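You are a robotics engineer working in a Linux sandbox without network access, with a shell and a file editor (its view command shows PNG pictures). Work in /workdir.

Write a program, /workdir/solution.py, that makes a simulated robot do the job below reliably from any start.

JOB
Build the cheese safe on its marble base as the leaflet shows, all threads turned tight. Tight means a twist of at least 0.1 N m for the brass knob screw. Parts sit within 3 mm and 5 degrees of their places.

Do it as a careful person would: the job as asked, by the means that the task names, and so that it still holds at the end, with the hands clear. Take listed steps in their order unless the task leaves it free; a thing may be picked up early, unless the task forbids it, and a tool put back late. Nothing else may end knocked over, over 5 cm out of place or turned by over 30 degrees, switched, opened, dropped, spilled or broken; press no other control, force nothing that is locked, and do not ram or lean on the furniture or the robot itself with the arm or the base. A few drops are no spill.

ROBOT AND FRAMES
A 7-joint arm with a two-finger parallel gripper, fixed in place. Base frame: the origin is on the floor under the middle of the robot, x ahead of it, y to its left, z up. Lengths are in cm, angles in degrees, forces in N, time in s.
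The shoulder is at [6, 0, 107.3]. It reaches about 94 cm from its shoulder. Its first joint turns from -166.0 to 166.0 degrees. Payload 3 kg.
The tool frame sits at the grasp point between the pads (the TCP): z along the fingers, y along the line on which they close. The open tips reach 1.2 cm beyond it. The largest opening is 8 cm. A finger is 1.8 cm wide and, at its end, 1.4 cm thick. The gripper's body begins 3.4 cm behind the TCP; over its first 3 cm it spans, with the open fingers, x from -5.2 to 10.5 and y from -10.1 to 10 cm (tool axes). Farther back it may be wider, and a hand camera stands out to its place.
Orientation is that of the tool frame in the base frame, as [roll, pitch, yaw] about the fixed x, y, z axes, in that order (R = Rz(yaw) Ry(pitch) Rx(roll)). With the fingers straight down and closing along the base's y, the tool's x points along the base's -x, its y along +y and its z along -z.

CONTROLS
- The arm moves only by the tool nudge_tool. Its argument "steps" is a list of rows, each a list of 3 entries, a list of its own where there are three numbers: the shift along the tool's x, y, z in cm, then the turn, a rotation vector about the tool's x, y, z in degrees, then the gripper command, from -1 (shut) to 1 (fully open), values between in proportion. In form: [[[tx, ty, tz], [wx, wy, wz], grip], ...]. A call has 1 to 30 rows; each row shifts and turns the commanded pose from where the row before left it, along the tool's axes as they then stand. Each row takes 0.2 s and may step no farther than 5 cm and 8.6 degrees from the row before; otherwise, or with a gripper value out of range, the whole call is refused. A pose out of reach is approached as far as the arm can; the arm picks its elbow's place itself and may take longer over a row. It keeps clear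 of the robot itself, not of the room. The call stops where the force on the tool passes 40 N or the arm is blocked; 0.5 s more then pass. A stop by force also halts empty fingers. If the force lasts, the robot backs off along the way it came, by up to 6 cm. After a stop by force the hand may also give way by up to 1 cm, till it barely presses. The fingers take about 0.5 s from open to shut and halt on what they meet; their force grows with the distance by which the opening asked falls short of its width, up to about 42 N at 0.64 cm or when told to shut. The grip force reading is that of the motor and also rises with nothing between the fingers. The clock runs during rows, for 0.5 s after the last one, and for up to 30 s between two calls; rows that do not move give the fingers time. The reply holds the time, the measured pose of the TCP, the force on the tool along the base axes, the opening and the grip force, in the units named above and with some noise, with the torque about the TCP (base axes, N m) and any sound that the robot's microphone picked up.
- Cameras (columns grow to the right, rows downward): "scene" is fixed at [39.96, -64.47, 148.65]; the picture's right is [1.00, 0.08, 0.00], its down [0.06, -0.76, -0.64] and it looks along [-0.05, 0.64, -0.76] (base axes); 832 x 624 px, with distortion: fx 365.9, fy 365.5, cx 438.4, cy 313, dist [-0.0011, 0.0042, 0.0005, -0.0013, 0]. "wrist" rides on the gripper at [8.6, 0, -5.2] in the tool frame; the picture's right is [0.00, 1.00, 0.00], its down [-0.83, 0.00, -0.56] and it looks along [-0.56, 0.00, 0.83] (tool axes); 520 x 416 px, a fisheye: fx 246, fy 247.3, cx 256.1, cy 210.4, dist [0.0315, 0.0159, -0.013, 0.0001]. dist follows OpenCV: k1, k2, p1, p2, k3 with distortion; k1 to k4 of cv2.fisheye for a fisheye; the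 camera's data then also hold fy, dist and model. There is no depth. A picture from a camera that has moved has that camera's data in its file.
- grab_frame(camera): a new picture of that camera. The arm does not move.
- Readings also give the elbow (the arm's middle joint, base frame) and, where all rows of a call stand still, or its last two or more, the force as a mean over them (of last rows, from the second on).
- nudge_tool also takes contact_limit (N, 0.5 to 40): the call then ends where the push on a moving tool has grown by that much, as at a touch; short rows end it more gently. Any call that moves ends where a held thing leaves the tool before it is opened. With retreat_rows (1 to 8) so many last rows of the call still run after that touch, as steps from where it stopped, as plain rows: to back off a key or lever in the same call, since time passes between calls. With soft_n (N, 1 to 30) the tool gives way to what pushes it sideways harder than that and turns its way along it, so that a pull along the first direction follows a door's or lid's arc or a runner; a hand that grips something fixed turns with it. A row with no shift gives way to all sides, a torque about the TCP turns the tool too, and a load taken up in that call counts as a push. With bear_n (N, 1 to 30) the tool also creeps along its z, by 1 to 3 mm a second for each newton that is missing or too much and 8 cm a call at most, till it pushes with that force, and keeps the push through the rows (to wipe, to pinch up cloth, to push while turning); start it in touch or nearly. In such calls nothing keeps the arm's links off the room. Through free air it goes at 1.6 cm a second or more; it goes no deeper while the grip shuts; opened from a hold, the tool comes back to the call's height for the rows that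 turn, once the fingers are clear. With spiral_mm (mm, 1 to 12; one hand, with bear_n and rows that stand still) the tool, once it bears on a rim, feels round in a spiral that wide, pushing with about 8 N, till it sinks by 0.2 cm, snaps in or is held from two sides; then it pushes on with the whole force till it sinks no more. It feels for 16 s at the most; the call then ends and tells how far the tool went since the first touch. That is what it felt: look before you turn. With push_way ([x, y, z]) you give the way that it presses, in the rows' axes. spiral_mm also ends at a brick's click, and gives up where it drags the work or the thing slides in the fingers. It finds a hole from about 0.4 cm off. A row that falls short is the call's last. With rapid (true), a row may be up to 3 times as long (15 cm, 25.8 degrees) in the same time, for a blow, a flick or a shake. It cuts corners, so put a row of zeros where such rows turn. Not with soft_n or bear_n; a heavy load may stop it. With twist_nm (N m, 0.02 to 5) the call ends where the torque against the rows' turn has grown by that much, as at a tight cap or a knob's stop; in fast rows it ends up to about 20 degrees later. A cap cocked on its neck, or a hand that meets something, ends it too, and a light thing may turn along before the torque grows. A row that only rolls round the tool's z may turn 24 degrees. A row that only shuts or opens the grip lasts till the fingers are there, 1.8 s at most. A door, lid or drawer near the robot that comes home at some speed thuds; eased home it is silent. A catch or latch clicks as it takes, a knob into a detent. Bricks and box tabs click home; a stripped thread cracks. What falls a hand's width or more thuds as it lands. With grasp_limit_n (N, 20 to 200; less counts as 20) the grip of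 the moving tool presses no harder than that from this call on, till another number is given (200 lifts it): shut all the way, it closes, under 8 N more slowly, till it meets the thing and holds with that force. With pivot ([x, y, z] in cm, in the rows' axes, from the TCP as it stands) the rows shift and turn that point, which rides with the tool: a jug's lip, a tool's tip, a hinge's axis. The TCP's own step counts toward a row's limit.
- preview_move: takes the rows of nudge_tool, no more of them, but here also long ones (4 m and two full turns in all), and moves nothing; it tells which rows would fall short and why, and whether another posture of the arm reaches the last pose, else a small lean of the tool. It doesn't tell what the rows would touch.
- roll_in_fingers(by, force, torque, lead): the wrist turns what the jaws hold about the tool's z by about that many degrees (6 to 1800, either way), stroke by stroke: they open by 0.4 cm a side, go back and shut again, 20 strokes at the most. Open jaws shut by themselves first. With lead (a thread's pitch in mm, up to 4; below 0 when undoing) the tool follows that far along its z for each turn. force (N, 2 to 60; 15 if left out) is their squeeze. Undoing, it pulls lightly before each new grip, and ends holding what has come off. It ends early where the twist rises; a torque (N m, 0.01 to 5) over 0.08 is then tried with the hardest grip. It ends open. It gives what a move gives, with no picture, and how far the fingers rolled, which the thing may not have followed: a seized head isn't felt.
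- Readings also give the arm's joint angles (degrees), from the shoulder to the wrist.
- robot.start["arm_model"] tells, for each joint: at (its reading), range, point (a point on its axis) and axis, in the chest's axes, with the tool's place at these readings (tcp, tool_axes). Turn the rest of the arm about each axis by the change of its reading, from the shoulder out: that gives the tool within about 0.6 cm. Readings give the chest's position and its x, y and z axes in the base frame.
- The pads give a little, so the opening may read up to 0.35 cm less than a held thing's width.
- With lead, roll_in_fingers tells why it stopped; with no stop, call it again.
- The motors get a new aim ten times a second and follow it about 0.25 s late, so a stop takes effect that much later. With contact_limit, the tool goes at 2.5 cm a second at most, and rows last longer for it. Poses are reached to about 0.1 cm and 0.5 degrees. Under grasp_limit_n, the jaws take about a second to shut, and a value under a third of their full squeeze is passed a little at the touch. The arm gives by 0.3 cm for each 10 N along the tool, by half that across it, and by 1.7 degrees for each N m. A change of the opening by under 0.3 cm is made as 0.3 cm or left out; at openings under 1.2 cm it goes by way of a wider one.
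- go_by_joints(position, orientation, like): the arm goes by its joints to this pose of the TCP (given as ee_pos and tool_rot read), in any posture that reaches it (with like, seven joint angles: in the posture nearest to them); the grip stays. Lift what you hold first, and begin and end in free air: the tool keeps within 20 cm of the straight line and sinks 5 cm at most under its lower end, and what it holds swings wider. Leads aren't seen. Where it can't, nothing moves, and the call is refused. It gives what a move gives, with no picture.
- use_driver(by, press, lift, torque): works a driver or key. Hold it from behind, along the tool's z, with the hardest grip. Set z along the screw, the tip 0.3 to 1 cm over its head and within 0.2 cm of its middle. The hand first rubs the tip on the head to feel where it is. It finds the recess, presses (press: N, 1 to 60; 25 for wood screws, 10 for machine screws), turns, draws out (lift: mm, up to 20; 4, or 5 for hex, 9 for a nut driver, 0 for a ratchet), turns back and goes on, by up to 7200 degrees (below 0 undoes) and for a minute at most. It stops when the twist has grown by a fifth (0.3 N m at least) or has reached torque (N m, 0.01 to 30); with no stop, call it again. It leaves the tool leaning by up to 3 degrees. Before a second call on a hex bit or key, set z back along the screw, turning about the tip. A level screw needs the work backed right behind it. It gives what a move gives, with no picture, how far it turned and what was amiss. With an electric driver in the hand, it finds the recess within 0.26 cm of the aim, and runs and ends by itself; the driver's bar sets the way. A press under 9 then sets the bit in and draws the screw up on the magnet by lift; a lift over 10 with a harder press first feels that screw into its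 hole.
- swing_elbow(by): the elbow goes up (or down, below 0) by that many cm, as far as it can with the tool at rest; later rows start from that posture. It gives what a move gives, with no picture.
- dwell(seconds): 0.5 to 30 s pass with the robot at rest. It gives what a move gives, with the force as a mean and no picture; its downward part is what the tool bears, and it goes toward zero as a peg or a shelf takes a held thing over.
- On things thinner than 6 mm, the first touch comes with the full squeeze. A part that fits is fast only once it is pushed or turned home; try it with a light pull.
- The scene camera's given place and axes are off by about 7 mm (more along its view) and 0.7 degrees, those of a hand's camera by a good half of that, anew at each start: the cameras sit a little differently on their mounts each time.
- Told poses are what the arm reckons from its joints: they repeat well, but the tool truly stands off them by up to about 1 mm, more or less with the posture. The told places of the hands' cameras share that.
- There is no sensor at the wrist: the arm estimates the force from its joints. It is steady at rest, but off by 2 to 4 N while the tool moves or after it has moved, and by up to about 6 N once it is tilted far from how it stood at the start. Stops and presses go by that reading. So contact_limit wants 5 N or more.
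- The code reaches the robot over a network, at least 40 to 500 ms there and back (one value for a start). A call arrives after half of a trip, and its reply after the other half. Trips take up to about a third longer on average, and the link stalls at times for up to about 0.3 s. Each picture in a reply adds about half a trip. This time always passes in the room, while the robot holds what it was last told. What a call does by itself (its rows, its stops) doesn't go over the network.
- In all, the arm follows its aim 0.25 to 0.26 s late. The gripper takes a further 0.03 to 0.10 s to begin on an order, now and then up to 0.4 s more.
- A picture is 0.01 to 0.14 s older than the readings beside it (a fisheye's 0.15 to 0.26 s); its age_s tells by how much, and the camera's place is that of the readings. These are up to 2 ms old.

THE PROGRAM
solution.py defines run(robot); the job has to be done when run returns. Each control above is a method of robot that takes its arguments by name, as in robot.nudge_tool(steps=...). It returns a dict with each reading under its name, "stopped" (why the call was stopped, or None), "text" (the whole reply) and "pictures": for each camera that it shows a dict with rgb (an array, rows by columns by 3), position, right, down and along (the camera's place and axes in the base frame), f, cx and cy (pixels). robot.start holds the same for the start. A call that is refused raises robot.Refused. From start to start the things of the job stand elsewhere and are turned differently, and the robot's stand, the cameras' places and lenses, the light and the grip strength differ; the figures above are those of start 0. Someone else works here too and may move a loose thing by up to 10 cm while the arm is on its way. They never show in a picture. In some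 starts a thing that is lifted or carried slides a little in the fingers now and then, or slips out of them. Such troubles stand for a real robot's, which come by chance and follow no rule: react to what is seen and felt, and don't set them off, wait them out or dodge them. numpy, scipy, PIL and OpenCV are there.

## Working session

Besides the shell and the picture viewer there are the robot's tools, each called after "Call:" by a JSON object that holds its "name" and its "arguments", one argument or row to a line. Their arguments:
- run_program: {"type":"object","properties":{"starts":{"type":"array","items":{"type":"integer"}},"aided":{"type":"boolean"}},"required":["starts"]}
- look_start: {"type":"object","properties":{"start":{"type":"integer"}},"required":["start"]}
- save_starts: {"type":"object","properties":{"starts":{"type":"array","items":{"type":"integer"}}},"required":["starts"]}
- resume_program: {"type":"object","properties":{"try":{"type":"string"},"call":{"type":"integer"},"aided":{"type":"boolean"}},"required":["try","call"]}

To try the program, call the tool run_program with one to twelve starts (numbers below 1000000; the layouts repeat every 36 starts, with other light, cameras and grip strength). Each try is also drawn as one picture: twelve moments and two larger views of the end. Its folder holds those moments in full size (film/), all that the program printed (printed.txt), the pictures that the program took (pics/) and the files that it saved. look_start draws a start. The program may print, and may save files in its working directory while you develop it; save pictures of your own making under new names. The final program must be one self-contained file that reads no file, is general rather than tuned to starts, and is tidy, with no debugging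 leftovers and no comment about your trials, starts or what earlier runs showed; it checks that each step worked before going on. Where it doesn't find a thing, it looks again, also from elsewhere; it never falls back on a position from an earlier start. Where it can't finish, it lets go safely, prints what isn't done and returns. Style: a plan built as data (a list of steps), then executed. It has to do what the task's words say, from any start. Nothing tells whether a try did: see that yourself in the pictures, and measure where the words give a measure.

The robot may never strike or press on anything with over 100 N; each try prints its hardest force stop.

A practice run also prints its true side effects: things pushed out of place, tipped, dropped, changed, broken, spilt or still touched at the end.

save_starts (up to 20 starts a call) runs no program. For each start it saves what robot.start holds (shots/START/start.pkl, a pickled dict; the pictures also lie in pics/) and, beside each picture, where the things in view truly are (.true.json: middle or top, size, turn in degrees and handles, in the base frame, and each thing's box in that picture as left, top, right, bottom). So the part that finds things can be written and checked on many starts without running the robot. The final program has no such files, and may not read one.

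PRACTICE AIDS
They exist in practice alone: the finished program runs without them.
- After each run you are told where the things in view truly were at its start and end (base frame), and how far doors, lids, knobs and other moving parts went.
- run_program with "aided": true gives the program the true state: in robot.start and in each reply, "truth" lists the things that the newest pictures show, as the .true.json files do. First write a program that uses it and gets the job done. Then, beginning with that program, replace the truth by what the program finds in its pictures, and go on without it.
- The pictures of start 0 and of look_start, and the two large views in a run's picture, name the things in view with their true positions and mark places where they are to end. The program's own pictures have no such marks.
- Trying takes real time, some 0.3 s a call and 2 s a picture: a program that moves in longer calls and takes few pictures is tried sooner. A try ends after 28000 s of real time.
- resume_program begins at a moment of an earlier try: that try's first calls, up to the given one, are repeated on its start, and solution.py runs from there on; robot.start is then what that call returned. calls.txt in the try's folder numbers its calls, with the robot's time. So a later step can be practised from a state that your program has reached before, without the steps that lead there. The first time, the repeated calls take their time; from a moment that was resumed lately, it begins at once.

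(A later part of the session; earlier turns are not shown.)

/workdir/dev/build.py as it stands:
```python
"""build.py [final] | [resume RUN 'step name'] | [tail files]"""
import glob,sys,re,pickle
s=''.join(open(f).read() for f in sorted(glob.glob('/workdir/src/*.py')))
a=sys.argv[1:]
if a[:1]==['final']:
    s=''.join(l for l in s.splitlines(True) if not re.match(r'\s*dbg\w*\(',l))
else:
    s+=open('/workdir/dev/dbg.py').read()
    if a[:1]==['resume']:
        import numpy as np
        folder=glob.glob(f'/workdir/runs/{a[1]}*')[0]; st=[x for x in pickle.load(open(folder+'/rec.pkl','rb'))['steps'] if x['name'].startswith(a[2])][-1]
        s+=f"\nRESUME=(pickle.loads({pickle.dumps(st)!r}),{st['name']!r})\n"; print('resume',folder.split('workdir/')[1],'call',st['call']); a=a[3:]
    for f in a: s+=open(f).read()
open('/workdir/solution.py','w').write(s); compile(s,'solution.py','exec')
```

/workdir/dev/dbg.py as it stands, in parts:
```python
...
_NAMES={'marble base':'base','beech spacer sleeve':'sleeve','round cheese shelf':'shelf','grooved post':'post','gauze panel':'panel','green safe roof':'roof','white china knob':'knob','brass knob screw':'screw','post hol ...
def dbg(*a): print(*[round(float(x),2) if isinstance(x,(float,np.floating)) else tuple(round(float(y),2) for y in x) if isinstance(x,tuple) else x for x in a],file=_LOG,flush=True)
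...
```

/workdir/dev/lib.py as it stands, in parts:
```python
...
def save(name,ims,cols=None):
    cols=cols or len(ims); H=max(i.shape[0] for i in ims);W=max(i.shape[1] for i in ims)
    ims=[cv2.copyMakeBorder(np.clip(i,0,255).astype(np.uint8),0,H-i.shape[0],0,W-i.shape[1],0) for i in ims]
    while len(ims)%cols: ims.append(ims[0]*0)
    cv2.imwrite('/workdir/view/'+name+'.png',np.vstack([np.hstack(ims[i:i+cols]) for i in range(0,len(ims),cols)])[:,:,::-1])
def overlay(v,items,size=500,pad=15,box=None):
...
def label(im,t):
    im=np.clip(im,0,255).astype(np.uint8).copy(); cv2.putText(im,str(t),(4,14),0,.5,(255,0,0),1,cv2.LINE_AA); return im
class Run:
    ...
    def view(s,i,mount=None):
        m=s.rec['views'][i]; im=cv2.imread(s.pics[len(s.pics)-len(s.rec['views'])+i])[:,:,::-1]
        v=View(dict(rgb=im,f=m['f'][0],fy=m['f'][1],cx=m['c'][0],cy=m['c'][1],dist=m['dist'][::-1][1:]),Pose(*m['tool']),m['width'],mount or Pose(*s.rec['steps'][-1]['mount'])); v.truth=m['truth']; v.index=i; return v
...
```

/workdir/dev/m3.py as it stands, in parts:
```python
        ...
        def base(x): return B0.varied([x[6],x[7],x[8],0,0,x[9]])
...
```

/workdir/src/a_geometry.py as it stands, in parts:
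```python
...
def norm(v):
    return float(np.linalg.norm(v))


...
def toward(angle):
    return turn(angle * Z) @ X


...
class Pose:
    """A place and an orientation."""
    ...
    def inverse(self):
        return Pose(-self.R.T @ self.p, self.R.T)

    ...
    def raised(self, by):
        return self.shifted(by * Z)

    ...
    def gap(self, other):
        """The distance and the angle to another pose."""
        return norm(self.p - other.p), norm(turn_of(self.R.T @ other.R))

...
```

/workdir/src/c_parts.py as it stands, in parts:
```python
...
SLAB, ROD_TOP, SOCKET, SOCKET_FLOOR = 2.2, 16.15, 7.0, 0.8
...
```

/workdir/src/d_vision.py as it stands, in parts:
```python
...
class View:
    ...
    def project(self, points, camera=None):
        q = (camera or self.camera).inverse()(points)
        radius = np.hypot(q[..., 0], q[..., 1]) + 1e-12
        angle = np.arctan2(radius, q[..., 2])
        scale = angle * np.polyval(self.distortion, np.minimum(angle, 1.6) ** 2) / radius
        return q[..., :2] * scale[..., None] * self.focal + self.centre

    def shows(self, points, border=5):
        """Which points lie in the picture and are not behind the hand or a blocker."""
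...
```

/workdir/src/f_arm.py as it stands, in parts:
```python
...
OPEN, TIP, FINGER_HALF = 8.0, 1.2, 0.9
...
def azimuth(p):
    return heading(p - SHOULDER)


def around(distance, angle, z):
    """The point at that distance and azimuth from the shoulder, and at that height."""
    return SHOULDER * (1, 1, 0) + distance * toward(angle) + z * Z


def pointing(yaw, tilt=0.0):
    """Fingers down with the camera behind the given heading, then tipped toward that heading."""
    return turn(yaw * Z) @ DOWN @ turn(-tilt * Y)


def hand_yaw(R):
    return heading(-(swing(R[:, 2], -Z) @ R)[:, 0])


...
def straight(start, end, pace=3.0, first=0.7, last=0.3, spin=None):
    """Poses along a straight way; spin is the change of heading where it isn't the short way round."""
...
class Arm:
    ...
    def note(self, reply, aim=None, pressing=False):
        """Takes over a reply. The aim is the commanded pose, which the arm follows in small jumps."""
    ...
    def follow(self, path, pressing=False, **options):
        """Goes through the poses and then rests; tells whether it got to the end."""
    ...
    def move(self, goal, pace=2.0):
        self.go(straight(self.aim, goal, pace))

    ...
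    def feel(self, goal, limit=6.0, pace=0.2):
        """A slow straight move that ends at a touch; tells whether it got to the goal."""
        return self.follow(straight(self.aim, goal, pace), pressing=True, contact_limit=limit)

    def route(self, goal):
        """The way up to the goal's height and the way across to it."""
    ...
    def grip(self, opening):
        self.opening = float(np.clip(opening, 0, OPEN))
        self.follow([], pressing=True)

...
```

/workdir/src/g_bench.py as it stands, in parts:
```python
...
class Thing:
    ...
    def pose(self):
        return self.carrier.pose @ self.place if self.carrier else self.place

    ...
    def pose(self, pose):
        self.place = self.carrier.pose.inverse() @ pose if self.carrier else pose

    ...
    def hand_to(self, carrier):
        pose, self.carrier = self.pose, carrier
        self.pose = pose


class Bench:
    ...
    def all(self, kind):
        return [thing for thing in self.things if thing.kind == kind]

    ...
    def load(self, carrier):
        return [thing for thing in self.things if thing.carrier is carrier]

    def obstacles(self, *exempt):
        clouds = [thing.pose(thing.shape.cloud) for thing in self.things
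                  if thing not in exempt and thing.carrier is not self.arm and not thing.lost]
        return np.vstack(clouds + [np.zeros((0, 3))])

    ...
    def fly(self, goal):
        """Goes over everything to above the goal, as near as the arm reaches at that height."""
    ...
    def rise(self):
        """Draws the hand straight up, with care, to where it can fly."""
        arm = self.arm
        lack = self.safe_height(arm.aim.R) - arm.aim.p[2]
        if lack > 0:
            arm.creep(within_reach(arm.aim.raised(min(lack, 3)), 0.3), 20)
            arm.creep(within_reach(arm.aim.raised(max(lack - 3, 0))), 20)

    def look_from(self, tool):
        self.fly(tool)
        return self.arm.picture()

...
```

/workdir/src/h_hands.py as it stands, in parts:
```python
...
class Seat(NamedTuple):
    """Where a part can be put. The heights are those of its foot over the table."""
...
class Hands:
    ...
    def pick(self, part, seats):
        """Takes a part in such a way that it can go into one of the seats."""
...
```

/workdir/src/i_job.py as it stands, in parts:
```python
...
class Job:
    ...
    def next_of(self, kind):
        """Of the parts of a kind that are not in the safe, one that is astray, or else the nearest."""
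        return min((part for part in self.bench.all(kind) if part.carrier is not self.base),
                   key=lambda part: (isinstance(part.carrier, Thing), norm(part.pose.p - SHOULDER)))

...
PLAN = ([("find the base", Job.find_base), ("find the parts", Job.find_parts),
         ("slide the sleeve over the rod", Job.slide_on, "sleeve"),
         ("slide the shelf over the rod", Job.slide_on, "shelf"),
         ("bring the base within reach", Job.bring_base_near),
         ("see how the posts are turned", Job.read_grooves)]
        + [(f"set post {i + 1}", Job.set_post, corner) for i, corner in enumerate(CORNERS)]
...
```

```bash
cd /workdir
cp -r src src_v1
cat > dev/e1.py <<'E'

def envelope(job):
    arm,b=job.arm,job.bench; base=job.base; az=azimuth(base.pose.p)
    arm.grip(0)
    for x,y in [(11.5,0),(10.8,0),(10,0),(9,0),(8,0),(7,0),(6,0),(5,0),(4,0),(3,0),(8.6,2),(8.6,3),(6,2),(-3,0),(-4,0),(-5,0),(-5.6,0),(-6.2,0),(-4.5,2),(-4.5,3.5)]:
        R=pointing(az+(170 if x>0 else 0))
        top=base.pose(ROD_TOP*Z); tool=Pose(top-R@[x,y,0],R)
        if abs(hand_yaw(arm.aim.R)-hand_yaw(R))>20 or norm(arm.aim.p-tool.p)>8: b.fly(tool)
        arm.move(tool.raised(-2))
        free=arm.feel(tool.raised(-10),6,0.25)
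        print('env',x,y,'free' if free else round(top[2]-arm.pose.p[2],2),arm.pose.inverse()(top))
        arm.move(tool.raised(-2))
    b.rise()
def tilts(job):
    arm,b=job.arm,job.bench
    for r in (52,68):
      for rel,t in [(0,45),(0,60),(45,60),(90,45),(90,70),(135,-60),(180,-45),(180,-60),(90,-70),(-90,-70),(-90,60),(-45,-60),(0,-45),(0,-70)]:
        tool=Pose(around(r,-10,108),pointing(-10+rel,t))
        try:
            arm.follow(sum(arm.route(Pose(tool.p,pointing(-10+rel))),[])); arm.follow(straight(arm.aim,tool))
        except Exception as e: print('err',e)
        a=_REC['arm'][-1]
        print('tilt',r,rel,t,'gap',np.round(arm.pose.gap(tool),1),'J',a[4],'elbow',a[3],(arm.stopped or '')[:80])
        arm.follow(straight(arm.aim,Pose(tool.p,pointing(-10+rel))))
PLAN[2:]=[('envelope',envelope),('tilts',tilts)]
E
cat > dev/e2.py <<'E'

rng=np.random.default_rng()
def drop(job,kind):
    arm,b,h=job.arm,job.bench,job.hands
    part=job.next_of(kind) if kind in('post','panel') and not any(p.lost for p in b.all(kind)) else [p for p in b.all(kind) if not p.lost][0]
    h.pick(part,[Seat(part.carrier,part.place,1,0)])
    _REC.setdefault('portrait',{})[kind]=(len(_REC['views'])-1,h.origin.pose(h.origin.release).p,h.origin.pose(h.origin.release).R)
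    s=rng.uniform(.3,.8); p=arm.aim.p+s*(job.base.pose.p-arm.aim.p); 
    over=Pose(p,arm.aim.R); b.fly(over)
    cloud=b.obstacles(); cloud=cloud[np.linalg.norm(cloud[:,:2]-arm.aim.p[:2],axis=1)<(14 if kind not in('roof',) else 16)]
    floor=max(b.table_z+3,cloud[:,2].max()+2 if len(cloud) else 0)
    arm.move(arm.aim.raised(min(0,floor-part.pose.p[2])))
    dbg('DROP',kind,part.pose.p)
    d=arm.aim.R.T@toward(rng.uniform(0,360))
    w=rng.normal(size=3)*2.5
    arm.note(job.robot.nudge_tool(steps=[[(d*1.2).tolist(),w.tolist(),-1]]*2+[[(d*1.2).tolist(),w.tolist(),1]]*2+[[[0,0,0],[0,0,0],1]]*3)); arm.opening=OPEN
    part.hand_to(None); part.lost=True; job.fell=part.pose.p
    b.rise()
def look(job,kind):
    b=job.bench; p=job.fell*(1,1,0)+b.table_z*Z; az=azimuth(p)
    for yaw in (-80,-10,60,130,195):
        v=b.look_from(Pose(p-4*toward(az+yaw),pointing(az+yaw)))
    dbg('TRUTH',kind,[(t['centre'],t['yaw'],t['tilt']) for t in v.truth if _NAMES.get(t['name'])==kind])
def safe(f):
    def g(job,kind):
        try: f(job,kind)
        except Exception as e: dbg('ERR',repr(e)); job.arm.grip(OPEN); job.bench.rise()
    return g
PLAN[2:]=[s for k in ('panel','sleeve','post','knob','screw','driver','shelf') for s in ((f'drop {k}',safe(drop),k),(f'look {k}',safe(look),k))]
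E
python3 dev/build.py dev/e1.py
```

```text
(no output)
```

Call:
{"name": "run_program", "arguments": {
  "starts": [0],
  "aided": true
}}

```text
start 0: the program ran to its end; ended at 630 s after 199 calls; force stops 0; side effects: none; picture: runs/026_start0/film.png
truly, at the start (base frame, cm): marble base middle [62.0, -5.5, 82.1], turned -95.0 degrees; beech spacer sleeve middle [49.3, -22.2, 76.1], turned 12.0 degrees; round cheese shelf middle [57.6, 13.0, 75.1], turned -101.0 degrees; grooved post middle [50.9, 30.3, 80.8], turned -84.0 degrees; grooved post middle [51.6, 24.3, 80.8], turned -84.0 degrees; grooved post middle [57.5, 25.0, 80.8], turned -84.0 degrees; grooved post middle [56.8, 30.9, 80.8], turned -84.0 degrees; gauze panel middle [62.0, -25.8, 79.7], turned -90.0 degrees; gauze panel middle [66.0, -25.7, 79.7], turned -90.0 degrees; gauze panel middle [70.0, -25.7, 79.7], turned -90.0 degrees; gauze panel middle [74.0, -25.7, 79.7], turned -90.0 degrees; green safe roof middle [75.4, 20.2, 75.4], turned 2.0 degrees; white china knob middle [82.7, -12.4, 75.0], turned 5.0 degrees; brass knob screw middle [63.7, -38.8, 78.0], turned -125.0 degrees; post holder middle [54.2, 27.6, 75.1], turned -84.0 degrees
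truly, at the end (base frame, cm): marble base middle [62.0, -5.5, 82.1], turned -95.0 degrees; beech spacer sleeve middle [49.3, -22.2, 76.1], turned 12.0 degrees; round cheese shelf middle [57.6, 13.0, 75.1], turned -101.0 degrees; grooved post middle [50.9, 30.3, 80.8], turned -84.0 degrees; grooved post middle [51.6, 24.3, 80.8], turned -84.0 degrees; grooved post middle [57.5, 25.0, 80.8], turned -84.0 degrees; grooved post middle [56.8, 30.9, 80.8], turned -84.0 degrees; gauze panel middle [62.0, -25.8, 79.7], turned -90.0 degrees; gauze panel middle [66.0, -25.7, 79.7], turned -90.0 degrees; gauze panel middle [70.0, -25.7, 79.7], turned -90.0 degrees; gauze panel middle [74.0, -25.7, 79.7], turned -90.0 degrees; green safe roof middle [75.4, 20.2, 75.4], turned 2.0 degrees; white china knob middle [82.7, -12.4, 75.0], turned 5.0 degrees; brass knob screw middle [63.7, -38.8, 78.0], turned -125.0 degrees; panel holder middle [68.0, -25.7, 75.3], turned -90.0 degrees; cross screwdriver middle [68.5, -42.1, 84.8], turned 141.0 degrees
9, -131.3] elbow [17.01, -7.11, 137.2] 
tilt 52 135 -60 gap [0.1 0.3] J [-40.8, -17.0, 37.0, 143.0, -77.9, 35.0, -64.9] elbow [6.97, 5.7, 139.41] 
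tilt 52 180 -45 gap [0.  0.3] J [-12.0, -15.2, 4.8, 153.6, 14.1, -3.3, -191.3] elbow [5.8, 0.69, 140.0] 
tilt 52 180 -60 gap [0.1 0.4] J [-4.1, -9.3, -5.1, 158.6, 2.4, -29.0, -182.5] elbow [9.0, -1.01, 139.8] 
tilt 52 90 -70 gap [0.1 0.4] J [-6.2, 9.4, 18.1, 118.0, -63.5, 95.5, -47.7] elbow [19.09, 1.2, 137.2] 
tilt 52 -90 -70 gap [0.  0.3] J [-36.6, 9.2, 5.8, 118.0, 60.8, 93.2, 48.4] elbow [17.08, -7.22, 137.2] 
tilt 52 -90 60 gap [0.  0.4] J [-94.9, -64.1, 85.8, 123.1, 4.7, 61.9, 85.7] elbow [16.59, 27.4, 121.6] 
tilt 52 -45 -60 gap [0.1 0.2] J [-69.7, 44.3, 64.1, 88.1, 8.1, 109.8, 56.6] elbow [21.49, -20.5, 127.4] 
tilt 52 0 -45 gap [0.1 0.3] J [-50.5, 38.8, 57.0, 79.5, -18.6, 122.1, 19.5] elbow [26.19, -13.58, 129.1] 
tilt 52 0 -70 gap [0.1 0.1] J [-33.2, 57.4, 47.4, 49.7, -15.5, 152.7, 24.6] elbow [34.11, -11.21, 119.59] 
tilt 68 0 45 gap [0.1 0.3] J [-62.6, 17.2, 50.1, 118.7, -52.5, 8.3, 40.2] elbow [18.28, -9.92, 135.9] 
tilt 68 0 60 gap [0.  0.1] J [-54.2, 18.7, 40.9, 107.7, -132.6, 2.6, 119.9] elbow [19.8, -9.81, 135.2] 
tilt 68 45 60 gap [0.  0.3] J [-88.3, 60.9, 83.5, 118.4, -29.0, 15.1, -41.5] elbow [14.99, -27.79, 121.79] 
tilt 68 90 45 gap [0.1 0.3] J [-72.2, 63.2, 82.3, 84.2, -18.1, 73.6, -79.1] elbow [22.51, -24.79, 120.61] 
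tilt 68 90 70 gap [0.  0.1] J [-75.6, 76.4, 86.2, 85.4, -6.5, 71.1, -85.7] elbow [21.59, -27.8, 114.2] 
tilt 68 135 -60 gap [0.1 0.3] J [-58.9, 23.9, 63.6, 112.7, -95.9, 60.0, -68.9] elbow [20.73, -10.03, 134.69] 
tilt 68 180 -45 gap [0.1 0.2] J [-84.4, 45.1, 82.7, 115.0, -88.6, 33.2, -124.0] elbow [16.4, -22.19, 128.9] 
tilt 68 180 -60 gap [0.1 0.3] J [-84.5, 43.2, 79.2, 115.5, -120.6, 23.7, -94.9] elbow [16.2, -21.9, 129.31] 
tilt 68 90 -70 gap [0.1 0. ] J [-19.3, 40.5, 37.8, 80.0, -83.5, 108.9, -57.0] elbow [31.72, -3.69, 127.1] 
tilt 68 -90 -70 gap [0.  0.2] J [-62.5, 46.3, 52.5, 83.7, 35.0, 78.4, 71.7] elbow [23.9, -20.3, 125.51] 
tilt 68 -90 60 gap [0.1 0.3] J [-2.7, 32.4, 10.2, 81.2, -61.3, 92.8, 118.9] elbow [29.8, 0.28, 129.6] 
tilt 68 -45 -60 gap [ 0.1 25.6] J [-26.2, 58.2, 27.9, 30.3, 2.4, 118.4, 50.1] elbow [35.3, -10.09, 117.81] 
tilt 68 0 -45 gap [ 0.1 21.6] J [-17.4, 57.2, 25.1, 27.9, -19.1, 120.3, 5.0] elbow [36.29, -5.8, 118.1] 
tilt 68 0 -70 gap [ 0.3 46.1] J [-15.0, 55.5, 15.9, 29.9, -11.9, 119.4, 3.1] elbow [36.11, -5.69, 118.7] 
The cheese safe is built.
```

```bash
cd /workdir; grep ^env runs/026_start0/printed.txt | cut -c1-70; grep ^tilt runs/026_start0/printed.txt | head -6; python3 -c "
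import pickle
print(pickle.load(open('shots/0/start.pkl','rb'))['arm_model'])"; python3 dev/build.py dev/e2.py
```

```text
env 11.5 0 free [11.6  -0.1  -9.85]
env 10.8 0 6.0 [10.86 -0.03 -5.96]
env 10 0 5.01 [10.   -0.05 -4.92]
env 9 0 4.85 [ 8.99 -0.01 -4.9 ]
env 8 0 5.63 [ 8.   -0.   -5.57]
env 7 0 6.26 [ 7.03 -0.   -6.21]
env 6 0 7.39 [ 6.04  0.05 -7.39]
env 5 0 7.83 [ 5.01 -0.   -7.8 ]
env 4 0 8.23 [ 3.93 -0.03 -8.24]
env 3 0 8.6 [ 2.99  0.06 -8.61]
env 8.6 2 free [  8.62   1.9  -10.08]
env 8.6 3 free [  8.63   2.88 -10.06]
env 6 2 free [  6.04   2.   -10.  ]
env -3 0 4.51 [-3.    0.03 -4.52]
env -4 0 4.53 [-3.97 -0.02 -4.52]
env -5 0 4.55 [-4.97  0.   -4.54]
env -5.6 0 4.56 [-5.67 -0.06 -4.52]
env -6.2 0 free [ -6.26  -0.01 -10.02]
env -4.5 2 4.51 [-4.46  2.08 -4.52]
env -4.5 3.5 free [-4.59  3.39 -9.94]
tilt 52 0 45 gap [0.1 0.6] J [-11.6, -15.2, 4.6, 153.3, 15.7, -2.8, -12.8] elbow [5.81, 0.71, 140.0] 
tilt 52 0 60 gap [0.  0.5] J [14.2, -9.7, -21.5, 158.4, 8.6, -29.5, -8.7] elbow [8.9, -2.42, 139.7] 
tilt 52 45 60 gap [0.1 0.4] J [-17.3, -12.9, -1.9, 142.4, 84.1, 44.7, -117.0] elbow [6.81, -0.6, 139.9] 
tilt 52 90 45 gap [0.1 0.3] J [-27.3, 1.2, 3.0, 119.8, 44.2, 77.6, -121.8] elbow [14.1, -3.7, 138.7] 
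tilt 52 90 70 gap [0.  0.3] J [-36.5, 9.0, 5.8, 118.1, 60.7, 92.9, -131.3] elbow [17.01, -7.11, 137.2] 
tilt 52 135 -60 gap [0.1 0.3] J [-40.8, -17.0, 37.0, 143.0, -77.9, 35.0, -64.9] elbow [6.97, 5.7, 139.41] 
{'at': [39.17, -16.64, 0.13, 144.16, 0.04, 52.48, 39.29], 'range': [[-164.0, 164.0], [-99.0, 99.0], [-164.0, 164.0], [6.0, 174.0], [-164.0, 164.0], [-33.0, 179.0], [-209.0, 119.0]], 'point': [[6.0, 0.0, 0.0], [6.0, 0.0, 0.0], [-1.02, -5.72, 30.28], [5.1, -0.71, 32.64], [32.57, 21.75, 15.8], [32.57, 21.75, 15.8], [39.38, 27.32, 5.1]], 'axis': [[0.0, 0.0, 1.0], [-0.6316, 0.7753, 0.0], [-0.222, -0.1809, 0.9581], [-0.6333, 0.7739, -0.0006], [0.6141, 0.502, -0.609], [-0.6329, 0.7742, -0.0001], [0.0001, 0.0, -1.0]], 'slides': [False, False, False, False, False, False, False], 'tcp': [39.38, 27.32, -4.9], 'tool_axes': [[-1.0, 0.0004, -0.0001], [0.0004, 1.0, 0.0], [0.0001, 0.0, -1.0]]}
```

Call:
{"name": "run_program", "arguments": {
  "starts": [8,19,3,13,16,22,25,28],
  "aided": true
}}

```text
start 8: the program ran to its end; ended at 571 s after 215 calls; force stops 0; side effects: cs knob broken; picture: runs/027_start8/film.png
truly, at the start (base frame, cm): marble base middle [50.2, 36.1, 82.1], turned -45.0 degrees; beech spacer sleeve middle [47.8, 21.0, 76.1], turned -168.0 degrees; round cheese shelf middle [29.5, 41.1, 75.1], turned -37.0 degrees; grooved post middle [15.2, 54.2, 80.8], turned -56.0 degrees; grooved post middle [18.6, 49.2, 80.8], turned -56.0 degrees; grooved post middle [23.5, 52.6, 80.8], turned -56.0 degrees; grooved post middle [20.2, 57.5, 80.8], turned -56.0 degrees; gauze panel middle [64.2, 21.7, 79.7], turned -41.0 degrees; gauze panel middle [66.8, 24.7, 79.7], turned -41.0 degrees; gauze panel middle [69.4, 27.8, 79.7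], turned -41.0 degrees; gauze panel middle [72.0, 30.8, 79.7], turned -41.0 degrees; green safe roof middle [41.9, 60.3, 75.4], turned 130.0 degrees; white china knob middle [56.1, 16.3, 75.0], turned -102.0 degrees; post holder middle [19.4, 53.4, 75.1], turned -56.0 degrees
truly, at the end (base frame, cm): marble base middle [50.2, 36.1, 82.1], turned -45.0 degrees; beech spacer sleeve middle [55.7, 30.4, 77.4], turned -103.0 degrees; round cheese shelf middle [37.7, 37.2, 77.2], turned -34.0 degrees; grooved post middle [15.2, 54.2, 80.8], turned -56.0 degrees; grooved post middle [47.5, 39.5, 82.0], turned -41.0 degrees; grooved post middle [23.5, 52.6, 80.8], turned -56.0 degrees; grooved post middle [20.2, 57.5, 80.8], turned -56.0 degrees; gauze panel middle [60.2, 21.6, 76.9], turned -42.0 degrees; gauze panel middle [67.0, 25.0, 79.7], turned -41.0 degrees; gauze panel middle [69.4, 27.8, 79.7], turned -41.0 degrees; gauze panel middle [72.0, 30.8, 79.7], turned -41.0 degrees; green safe roof middle [41.9, 60.3, 75.4], turned 130.0 degrees; white china knob middle [-88.4, -1043.1, -5999.0], turned -40.0 degrees; brass knob screw middle [72.8, 4.1, 74.8], turned -31.0 degrees; cross screwdriver middle [61.2, 30.8, 77.1], turned -124.0 degrees; post holder middle [19.4, 53.4, 75.1], turned -56.0 degrees
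The cheese safe is built.

start 19: the program ran to its end; ended at 677 s after 257 calls; force stops 0; side effects: none; picture: runs/027_start19/film.png
truly, at the start (base frame, cm): marble base middle [47.0, 33.5, 82.1], turned -40.0 degrees; beech spacer sleeve middle [80.7, 30.5, 76.1], turned 127.0 degrees; round cheese shelf middle [29.2, 41.0, 75.1], turned -43.0 degrees; grooved post middle [15.6, 54.6, 80.8], turned -60.0 degrees; grooved post middle [18.5, 49.4, 80.8], turned -60.0 degrees; grooved post middle [23.7, 52.4, 80.8], turned -60.0 degrees; grooved post middle [20.8, 57.6, 80.8], turned -60.0 degrees; gauze panel middle [61.5, 20.7, 79.7], turned -52.0 degrees; gauze panel middle [64.6, 23.1, 79.7], turned -52.0 degrees; gauze panel middle [67.8, 25.6, 79.7], turned -52.0 degrees; gauze panel middle [70.9, 28.1, 79.7], turned -52.0 degrees; green safe roof middle [39.6, 62.1, 75.4], turned -25.0 degrees; white china knob middle [69.5, 40.3, 75.0], turned 130.0 degrees; cross screwdriver middle [69.2, 4.0, 84.8], turned -148.0 degrees; screwdriver holder middle [67.0, 2.3, 76.2], turned -54.0 degrees; panel holder middle [66.2, 24.4, 75.3], turned -52.0 degrees
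truly, at the end (base frame, cm): marble base middle [52.1, 38.2, 82.1], turned -38.0 degrees; beech spacer sleeve middle [80.7, 30.5, 76.1], turned 127.0 degrees; round cheese shelf middle [29.2, 41.0, 75.1], turned -42.0 degrees; grooved post middle [15.6, 54.6, 80.8], turned -60.0 degrees; grooved post middle [35.9, 43.5, 75.5], turned -167.0 degrees; grooved post middle [23.7, 52.4, 80.8], turned -60.0 degrees; grooved post middle [20.8, 57.6, 80.8], turned -60.0 degrees; gauze panel middle [60.2, 35.9, 78.0], turned -50.0 degrees; gauze panel middle [65.0, 23.1, 79.8], turned -52.0 degrees; gauze panel middle [67.9, 25.5, 79.7], turned -52.0 degrees; gauze panel middle [71.0, 28.0, 79.7], turned -52.0 degrees; green safe roof middle [39.6, 62.1, 75.4], turned -25.0 degrees; white china knob middle [54.5, 37.9, 78.1], turned 132.0 degrees; brass knob screw middle [57.1, 23.8, 77.4], turned -56.0 degrees; panel holder middle [66.2, 24.4, 75.3], turned -52.0 degrees; screwdriver holder middle [67.0, 2.3, 76.2], turned -54.0 degrees
find the base: the base could not be measured
The cheese safe is built.

start 3: the program ran to its end; ended at 597 s after 207 calls; force stops 0; side effects: none; picture: runs/027_start3/film.png
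truly, at the start (base frame, cm): marble base middle [48.4, 55.5, 82.1], turned -49.0 degrees; beech spacer sleeve middle [58.8, 27.5, 76.1], turned 140.0 degrees; round cheese shelf middle [24.0, 59.2, 75.1], turned -46.0 degrees; grooved post middle [11.9, 72.0, 80.8], turned -59.0 degrees; grooved post middle [15.1, 66.8, 80.8], turned -59.0 degrees; grooved post middle [20.2, 70.0, 80.8], turned -59.0 degrees; grooved post middle [17.1, 75.1, 80.8], turned -59.0 degrees; gauze panel middle [59.9, 37.2, 79.7], turned -38.0 degrees; gauze panel middle [62.4, 40.4, 79.7], turned -38.0 degrees; gauze panel middle [64.9, 43.5, 79.7], turned -38.0 degrees; gauze panel middle [67.4, 46.6, 79.7], turned -38.0 degrees; green safe roof middle [30.6, 84.3, 75.4], turned -55.0 degrees; white china knob middle [44.5, 37.1, 75.0], turned -168.0 degrees; cross screwdriver middle [75.3, 29.9, 84.8], turned -135.0 degrees; screwdriver holder middle [73.6, 27.8, 76.2], turned -41.0 degrees; panel holder middle [63.6, 41.9, 75.3], turned -38.0 degrees
truly, at the end (base frame, cm): marble base middle [48.4, 55.5, 82.1], turned -49.0 degrees; beech spacer sleeve middle [58.8, 27.5, 76.1], turned 140.0 degrees; round cheese shelf middle [31.3, 60.1, 76.8], turned -47.0 degrees; grooved post middle [11.9, 72.0, 80.8], turned -59.0 degrees; grooved post middle [29.3, 52.8, 75.1], turned -23.0 degrees; grooved post middle [20.2, 70.0, 80.8], turned -59.0 degrees; grooved post middle [17.1, 75.1, 80.8], turned -59.0 degrees; gauze panel middle [53.0, 40.4, 78.4], turned -113.0 degrees; gauze panel middle [62.6, 39.9, 79.7], turned -38.0 degrees; gauze panel middle [65.1, 43.4, 79.7], turned -38.0 degrees; gauze panel middle [67.6, 46.5, 79.7], turned -38.0 degrees; green safe roof middle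 [30.6, 84.3, 75.4], turned -55.0 degrees; white china knob middle [46.4, 53.3, 77.2], turned -178.0 degrees; post holder middle [16.1, 71.0, 75.1], turned -59.0 degrees; cross screwdriver middle [58.5, 45.0, 77.9], turned -48.0 degrees
The cheese safe is built.

start 13: the program ran to its end; ended at 552 s after 216 calls; force stops 0; side effects: none; picture: runs/027_start13/film.png
truly, at the start (base frame, cm): marble base middle [52.2, 50.9, 82.1], turned -49.0 degrees; beech spacer sleeve middle [41.5, 40.3, 76.1], turned 65.0 degrees; round cheese shelf middle [30.4, 56.2, 75.1], turned 117.0 degrees; grooved post middle [13.9, 67.7, 80.8], turned -58.0 degrees; grooved post middle [17.0, 62.6, 80.8], turned -58.0 degrees; grooved post middle [22.2, 65.7, 80.8], turned -58.0 degrees; grooved post middle [19.0, 70.9, 80.8], turned -58.0 degrees; gauze panel middle [63.2, 33.0, 79.7], turned -43.0 degrees; gauze panel middle [65.9, 35.9, 79.7], turned -43.0 degrees; gauze panel middle [68.6, 38.9, 79.7], turned -43.0 degrees; gauze panel middle [71.3, 41.8, 79.7], turned -43.0 degrees; green safe roof middle [41.6, 75.1, 75.4], turned 104.0 degrees; white china knob middle [62.4, 15.7, 75.0], turned 101.0 degrees; post holder middle [18.0, 66.7, 75.1], turned -58.0 degrees
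truly, at the end (base frame, cm): marble base middle [52.2, 50.9, 82.1], turned -49.0 degrees; beech spacer sleeve middle [41.2, 51.7, 77.4], turned 43.0 degrees; round cheese shelf middle [47.8, 61.4, 75.4], turned -77.0 degrees; grooved post middle [13.9, 67.7, 80.8], turned -58.0 degrees; grooved post middle [29.1, 69.0, 75.1], turned 178.0 degrees; grooved post middle [22.2, 65.7, 80.8], turned -58.0 degrees; grooved post middle [19.0, 70.9, 80.8], turned -58.0 degrees; gauze panel middle [49.0, 46.9, 82.6], turned -114.0 degrees; gauze panel middle [65.7, 35.7, 79.7], turned -42.0 degrees; gauze panel middle [68.8, 39.1, 79.7], turned -42.0 degrees; gauze panel middle [71.3, 41.8, 79.7], turned -42.0 degrees; green safe roof middle [41.6, 75.1, 75.4], turned 104.0 degrees; white china knob middle [54.5, 41.4, 77.2], turned 105.0 degrees; brass knob screw middle [59.3, 17.2, 74.8], turned 10.0 degrees; panel holder middle [67.3, 37.4, 75.3], turned -42.0 degrees; leaflet middle [73.9, 83.6, 87.3], turned -44.0 degrees
The cheese safe is built.

start 16: the program ran to its end; ended at 559 s after 219 calls; force stops 0; side effects: cs sleeve on the floor; picture: runs/027_start16/film.png
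truly, at the start (base frame, cm): marble base middle [46.8, 45.4, 82.1], turned 136.0 degrees; beech spacer sleeve middle [48.8, 21.3, 76.1], turned -74.0 degrees; round cheese shelf middle [24.6, 56.9, 75.1], turned -139.0 degrees; grooved post middle [10.5, 66.2, 80.8], turned -42.0 degrees; grooved post middle [15.0, 62.3, 80.8], turned -42.0 degrees; grooved post middle [19.0, 66.8, 80.8], turned -42.0 degrees; grooved post middle [14.5, 70.7, 80.8], turned -42.0 degrees; gauze panel middle [59.5, 30.0, 79.7], turned -48.0 degrees; gauze panel middle [62.5, 32.6, 79.7], turned -48.0 degrees; gauze panel middle [65.5, 35.3, 79.7], turned -48.0 degrees; gauze panel middle [68.5, 37.9, 79.7], turned -48.0 degrees; green safe roof middle [35.2, 72.9, 75.4], turned -149.0 degrees; white china knob middle [58.3, 19.2, 75.0], turned -140.0 degrees; brass knob screw middle [69.9, 20.0, 78.0], turned -56.0 degrees; post holder middle [14.7, 66.5, 75.1], turned -42.0 degrees; panel holder middle [64.0, 34.0, 75.3], turned -48.0 degrees
truly, at the end (base frame, cm): marble base middle [46.8, 45.4, 82.1], turned 136.0 degrees; round cheese shelf middle [33.6, 49.5, 77.3], turned -133.0 degrees; grooved post middle [10.5, 66.2, 80.8], turned -42.0 degrees; grooved post middle [30.3, 46.5, 75.1], turned -5.0 degrees; grooved post middle [19.0, 66.8, 80.8], turned -42.0 degrees; grooved post middle [14.5, 70.7, 80.8], turned -42.0 degrees; gauze panel middle [54.0, 30.5, 76.8], turned -56.0 degrees; gauze panel middle [62.6, 32.6, 79.7], turned -48.0 degrees; gauze panel middle [65.5, 35.3, 79.7], turned -48.0 degrees; gauze panel middle [68.5, 37.9, 79.7], turned -48.0 degrees; green safe roof middle [35.2, 72.9, 75.4], turned -149.0 degrees; white china knob middle [46.6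, 36.2, 77.2], turned 68.0 degrees; brass knob screw middle [54.9, 29.6, 74.4], turned -50.0 degrees; cross screwdriver middle [49.6, 40.0, 77.8], turned 0.0 degrees; post holder middle [14.7, 66.5, 75.1], turned -42.0 degrees; leaflet middle [65.6, 75.8, 87.3], turned -44.0 degrees
The cheese safe is built.

start 22: the program ran to its end; ended at 573 s after 213 calls; force stops 0; side effects: none; picture: runs/027_start22/film.png
truly, at the start (base frame, cm): marble base middle [46.7, 39.6, 82.1], turned -45.0 degrees; beech spacer sleeve middle [53.2, 10.0, 76.1], turned -38.0 degrees; round cheese shelf middle [26.0, 43.8, 75.1], turned 29.0 degrees; grooved post middle [11.9, 55.2, 80.8], turned -36.0 degrees; grooved post middle [16.7, 51.6, 80.8], turned -36.0 degrees; grooved post middle [20.2, 56.5, 80.8], turned -36.0 degrees; grooved post middle [15.4, 60.0, 80.8], turned -36.0 degrees; gauze panel middle [62.7, 25.0, 79.7], turned -39.0 degrees; gauze panel middle [65.2, 28.1, 79.7], turned -39.0 degrees; gauze panel middle [67.7, 31.3, 79.7], turned -39.0 degrees; gauze panel middle [70.2, 34.4, 79.7], turned -39.0 degrees; green safe roof middle [30.5, 68.8, 75.4], turned 124.0 degrees; white china knob middle [51.7, 20.6, 75.0], turned 133.0 degrees; post holder middle [16.1, 55.8, 75.1], turned -36.0 degrees; panel holder middle [66.5, 29.7, 75.3], turned -39.0 degrees; leaflet middle [74.5, 55.0, 87.3], turned -47.0 degrees
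truly, at the end (base frame, cm): marble base middle [46.7, 39.6, 82.1], turned -45.0 degrees; beech spacer sleeve middle [56.6, 33.1, 75.2], turned -2.0 degrees; round cheese shelf middle [40.8, 41.0, 77.3], turned 28.0 degrees; grooved post middle [11.9, 55.2, 80.8], turned -36.0 degrees; grooved post middle [44.5, 55.1, 75.1], turned 109.0 degrees; grooved post middle [20.2, 56.5, 80.8], turned -36.0 degrees; grooved post middle [15.4, 60.0, 80.8], turned -36.0 degrees; gauze panel middle [48.4, 30.5, 76.5], turned -59.0 degrees; gauze panel middle [65.2, 28.2, 79.7], turned -39.0 degrees; gauze panel middle [67.8, 31.3, 79.7], turned -39.0 degrees; gauze panel middle [70.3, 34.4, 79.7], turned -39.0 degrees; green safe roof middle [30.5, 68.8, 75.4], turned 124.0 degrees; white china knob middle [51.7, 20.6, 75.0], turned 133.0 degrees; brass knob screw middle [59.2, 28.9, 77.0], turned -3.0 degrees; leaflet middle [74.5, 55.0, 87.3], turned -47.0 degrees; panel holder middle [66.5, 29.8, 75.3], turned -39.0 degrees
The cheese safe is built.

start 25: the program ran to its end; ended at 562 s after 219 calls; force stops 0; side effects: none; picture: runs/027_start25/film.png
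truly, at the start (base frame, cm): marble base middle [44.1, 38.4, 82.1], turned -51.0 degrees; beech spacer sleeve middle [30.0, 30.3, 76.1], turned -27.0 degrees; round cheese shelf middle [25.5, 45.5, 75.1], turned -44.0 degrees; grooved post middle [7.5, 54.2, 80.8], turned -42.0 degrees; grooved post middle [12.0, 50.2, 80.8], turned -42.0 degrees; grooved post middle [16.0, 54.6, 80.8], turned -42.0 degrees; grooved post middle [11.5, 58.6, 80.8], turned -42.0 degrees; gauze panel middle [59.7, 22.3, 79.7], turned -35.0 degrees; gauze panel middle [62.0, 25.6, 79.7], turned -35.0 degrees; gauze panel middle [64.3, 28.9, 79.7], turned -35.0 degrees; gauze panel middle [66.6, 32.2, 79.7], turned -35.0 degrees; green safe roof middle [33.6, 63.6, 75.4], turned -139.0 degrees; white china knob middle [55.4, 12.7, 75.0], turned -91.0 degrees; brass knob screw middle [64.2, 5.8, 78.0], turned -41.0 degrees; post holder middle [11.8, 54.4, 75.1], turned -42.0 degrees
truly, at the end (base frame, cm): marble base middle [44.1, 38.4, 82.1], turned -51.0 degrees; beech spacer sleeve middle [42.1, 37.0, 77.4], turned -108.0 degrees; round cheese shelf middle [35.6, 45.1, 77.3], turned -39.0 degrees; grooved post middle [7.5, 54.2, 80.8], turned -42.0 degrees; grooved post middle [33.0, 49.1, 75.1], turned 45.0 degrees; grooved post middle [16.0, 54.6, 80.8], turned -42.0 degrees; grooved post middle [11.5, 58.6, 80.8], turned -42.0 degrees; gauze panel middle [49.8, 32.3, 76.9], turned -22.0 degrees; gauze panel middle [62.0, 25.6, 79.7], turned -35.0 degrees; gauze panel middle [64.3, 28.9, 79.7], turned -35.0 degrees; gauze panel middle [66.6, 32.2, 79.7], turned -35.0 degrees; green safe roof middle [33.6, 63.6, 75.4], turned -139.0 degrees; white china knob middle [49.4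, 34.1, 78.1], turned -81.0 degrees; brass knob screw middle [54.2, 18.8, 74.8], turned -140.0 degrees; cross screwdriver middle [54.8, 43.0, 75.9], turned -84.0 degrees; leaflet middle [62.8, 67.7, 87.3], turned -47.0 degrees
The cheese safe is built.

start 28: the program ran to its end; ended at 555 s after 217 calls; force stops 0; side effects: none; picture: runs/027_start28/film.png
truly, at the start (base frame, cm): marble base middle [45.3, 44.2, 82.1], turned -44.0 degrees; beech spacer sleeve middle [33.7, 27.3, 76.1], turned 94.0 degrees; round cheese shelf middle [25.3, 49.3, 75.1], turned -151.0 degrees; grooved post middle [8.7, 61.8, 80.8], turned -20.0 degrees; grooved post middle [14.3, 59.7, 80.8], turned -20.0 degrees; grooved post middle [16.4, 65.3, 80.8], turned -20.0 degrees; grooved post middle [10.7, 67.4, 80.8], turned -20.0 degrees; gauze panel middle [58.8, 29.6, 79.7], turned -48.0 degrees; gauze panel middle [61.7, 32.3, 79.7], turned -48.0 degrees; gauze panel middle [64.7, 35.0, 79.7], turned -48.0 degrees; gauze panel middle [67.6, 37.7, 79.7], turned -48.0 degrees; green safe roof middle [36.7, 70.3, 75.4], turned 101.0 degrees; white china knob middle [44.4, 21.5, 75.0], turned -4.0 degrees; brass knob screw middle [70.8, 18.2, 78.0], turned -42.0 degrees; panel holder middle [63.2, 33.7, 75.3], turned -48.0 degrees; cross screwdriver middle [74.6, 22.6, 84.8], turned -136.0 degrees
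truly, at the end (base frame, cm): marble base middle [45.3, 44.2, 82.1], turned -44.0 degrees; round cheese shelf middle [34.8, 46.8, 78.8], turned -145.0 degrees; grooved post middle [8.7, 61.8, 80.8], turned -20.0 degrees; grooved post middle [26.6, 42.5, 75.1], turned -61.0 degrees; grooved post middle [16.4, 65.3, 80.8], turned -20.0 degrees; grooved post middle [10.7, 67.4, 80.8], turned -20.0 degrees; gauze panel middle [53.0, 42.1, 76.7], turned -60.0 degrees; gauze panel middle [61.7, 32.3, 79.7], turned -48.0 degrees; gauze panel middle [64.7, 35.0, 79.7], turned -48.0 degrees; gauze panel middle [67.6, 37.7, 79.7], turned -48.0 degrees; green safe roof middle [36.7, 70.3, 75.4], turned 101.0 degrees; white china knob middle [44.2, 23.0, 75.6], turned -1.0 degrees; brass knob screw middle [59.8, 28.4, 76.1], turned -36.0 degrees; cross screwdriver middle [44.4, 30.0, 75.6], turned 8.0 degrees; post holder middle [12.5, 63.5, 75.1], turned -20.0 degrees; panel holder middle [63.2, 33.7, 75.3], turned -48.0 degrees
The cheese safe is built.
```

```bash
cd /workdir
cat > dev/drops.py <<'E'
exec(open('/workdir/dev/lib.py').read())
NAMES={'marble base':'base','beech spacer sleeve':'sleeve','round cheese shelf':'shelf','grooved post':'post','gauze panel':'panel','green safe roof':'roof','white china knob':'knob','brass knob screw':'screw','post holder':'stand','panel holder':'rack','screwdriver holder':'block','cross screwdriver':'driver'}
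def cases(run):
    R=Run(run); st=R.rec['steps']; out={}
    for i,s in enumerate(st):
        if not s['name'].startswith('look'): continue
        k=s['name'][5:]; end=st[i+1]['call'] if i+1<len(st) else 1e9
        idx=[j for j,v in enumerate(R.rec['views']) if s['call']<v['call']<=end]
        loose=[t for t in s['things'] if t[0]==k and t[2] is None]
        if not idx or not loose or k not in R.rec['portrait']: continue
        held=[Pose(*t[1]) for t in s['things'] if t[0]==k and t[2] not in(None,-1)]
        T=[t for j in idx for t in R.rec['views'][j]['truth'] if NAMES.get(t['name'])==k]
        if k in('post','panel'):
            car=[Pose(*s['things'][t[2]][1])@Pose(*t[1]) for t in s['things'] if t[0]==k and t[2] is not None]
            T=[t for t in T if min(norm(np.array(t['centre'][:2])-c.p[:2]) for c in car)>1.5 or t['tilt']>20 and k=='post']
        out[k]=dict(step=s,idx=idx,truth=T[0] if T else None,fell=Pose(*loose[0][1]),portrait=R.rec['portrait'][k])
    return R,out
RUNS=[d.split('/')[-1] for d in sorted(glob.glob('/workdir/runs/027*'))]
def crop(R,c,half=None,size=260):
    p=np.array(c['truth']['centre']); V=[R.view(j) for j in c['idx']]
    v=max(V,key=lambda v:v.shows(p[None])[0]*100-norm(v.camera.p-p)); uv=v.project(p); w=2*half*246/norm(v.camera.p-p)
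    return overlay(v,[],size,box=(uv[0]-w/2,uv[1]-w/2,w))
E
python3 - <<'E'
exec(open('/workdir/dev/drops.py').read())
rows={k:[] for k in ('panel','sleeve','post','knob','screw','driver')}
for r in RUNS:
    R,C=cases(r)
    for k in rows:
        c=C.get(k)
        rows[k].append(label(crop(R,c,dict(panel=9,sleeve=4,post=8,knob=3.5,screw=2.5,driver=12)[k],230),f"{r[9:]} t{c['truth']['tilt']}") if c and c['truth'] else np.zeros((230,230,3)))
save('drops',sum(rows.values(),[]),8)
E
grep -h "ERR\|left the tool" runs/027*/trace.txt | cut -c1-150
```

```text
  . 154 399.5 [64.22, 26.6, 99.88] [-179.8, 9.9, -123.9] [-0.5, -0.3, -1.2]  0.0 stopped in row 14: the held thing left the tool; the commanded pose i
ERR Trouble('it slipped out of the fingers')
ERR Trouble('the fingers missed the sleeve')
ERR Trouble("the arm was stopped (stopped in row 4: the force on the tool changed by as much as was asked; the commanded pose now lies on the row's li
ERR Trouble("the arm was stopped (stopped in row 6: the force on the tool changed by as much as was asked; the commanded pose now lies on the row's li
  . 126 322.6 [44.46, 21.52, 79.09] [-179.8, 0.2, -149.9] [1.6, -1.4, -0.6]  0.0 stopped in row 4: the held thing left the tool; the commanded pose is
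ERR Trouble('it slipped out of the fingers')
ERR Trouble("the arm was stopped (stopped in row 6: the force on the tool changed by as much as was asked; the commanded pose now lies on the row's li
ERR Trouble('the fingers did not meet what the screw stands in')
  . 154 414.1 [72.87, 4.1, 99.81] [-179.9, 9.7, -106.2] [1.4, 1.1, -0.3]  0.0 stopped in row 9: the held thing left the tool; the commanded pose is no
ERR Trouble('it slipped out of the fingers')
```

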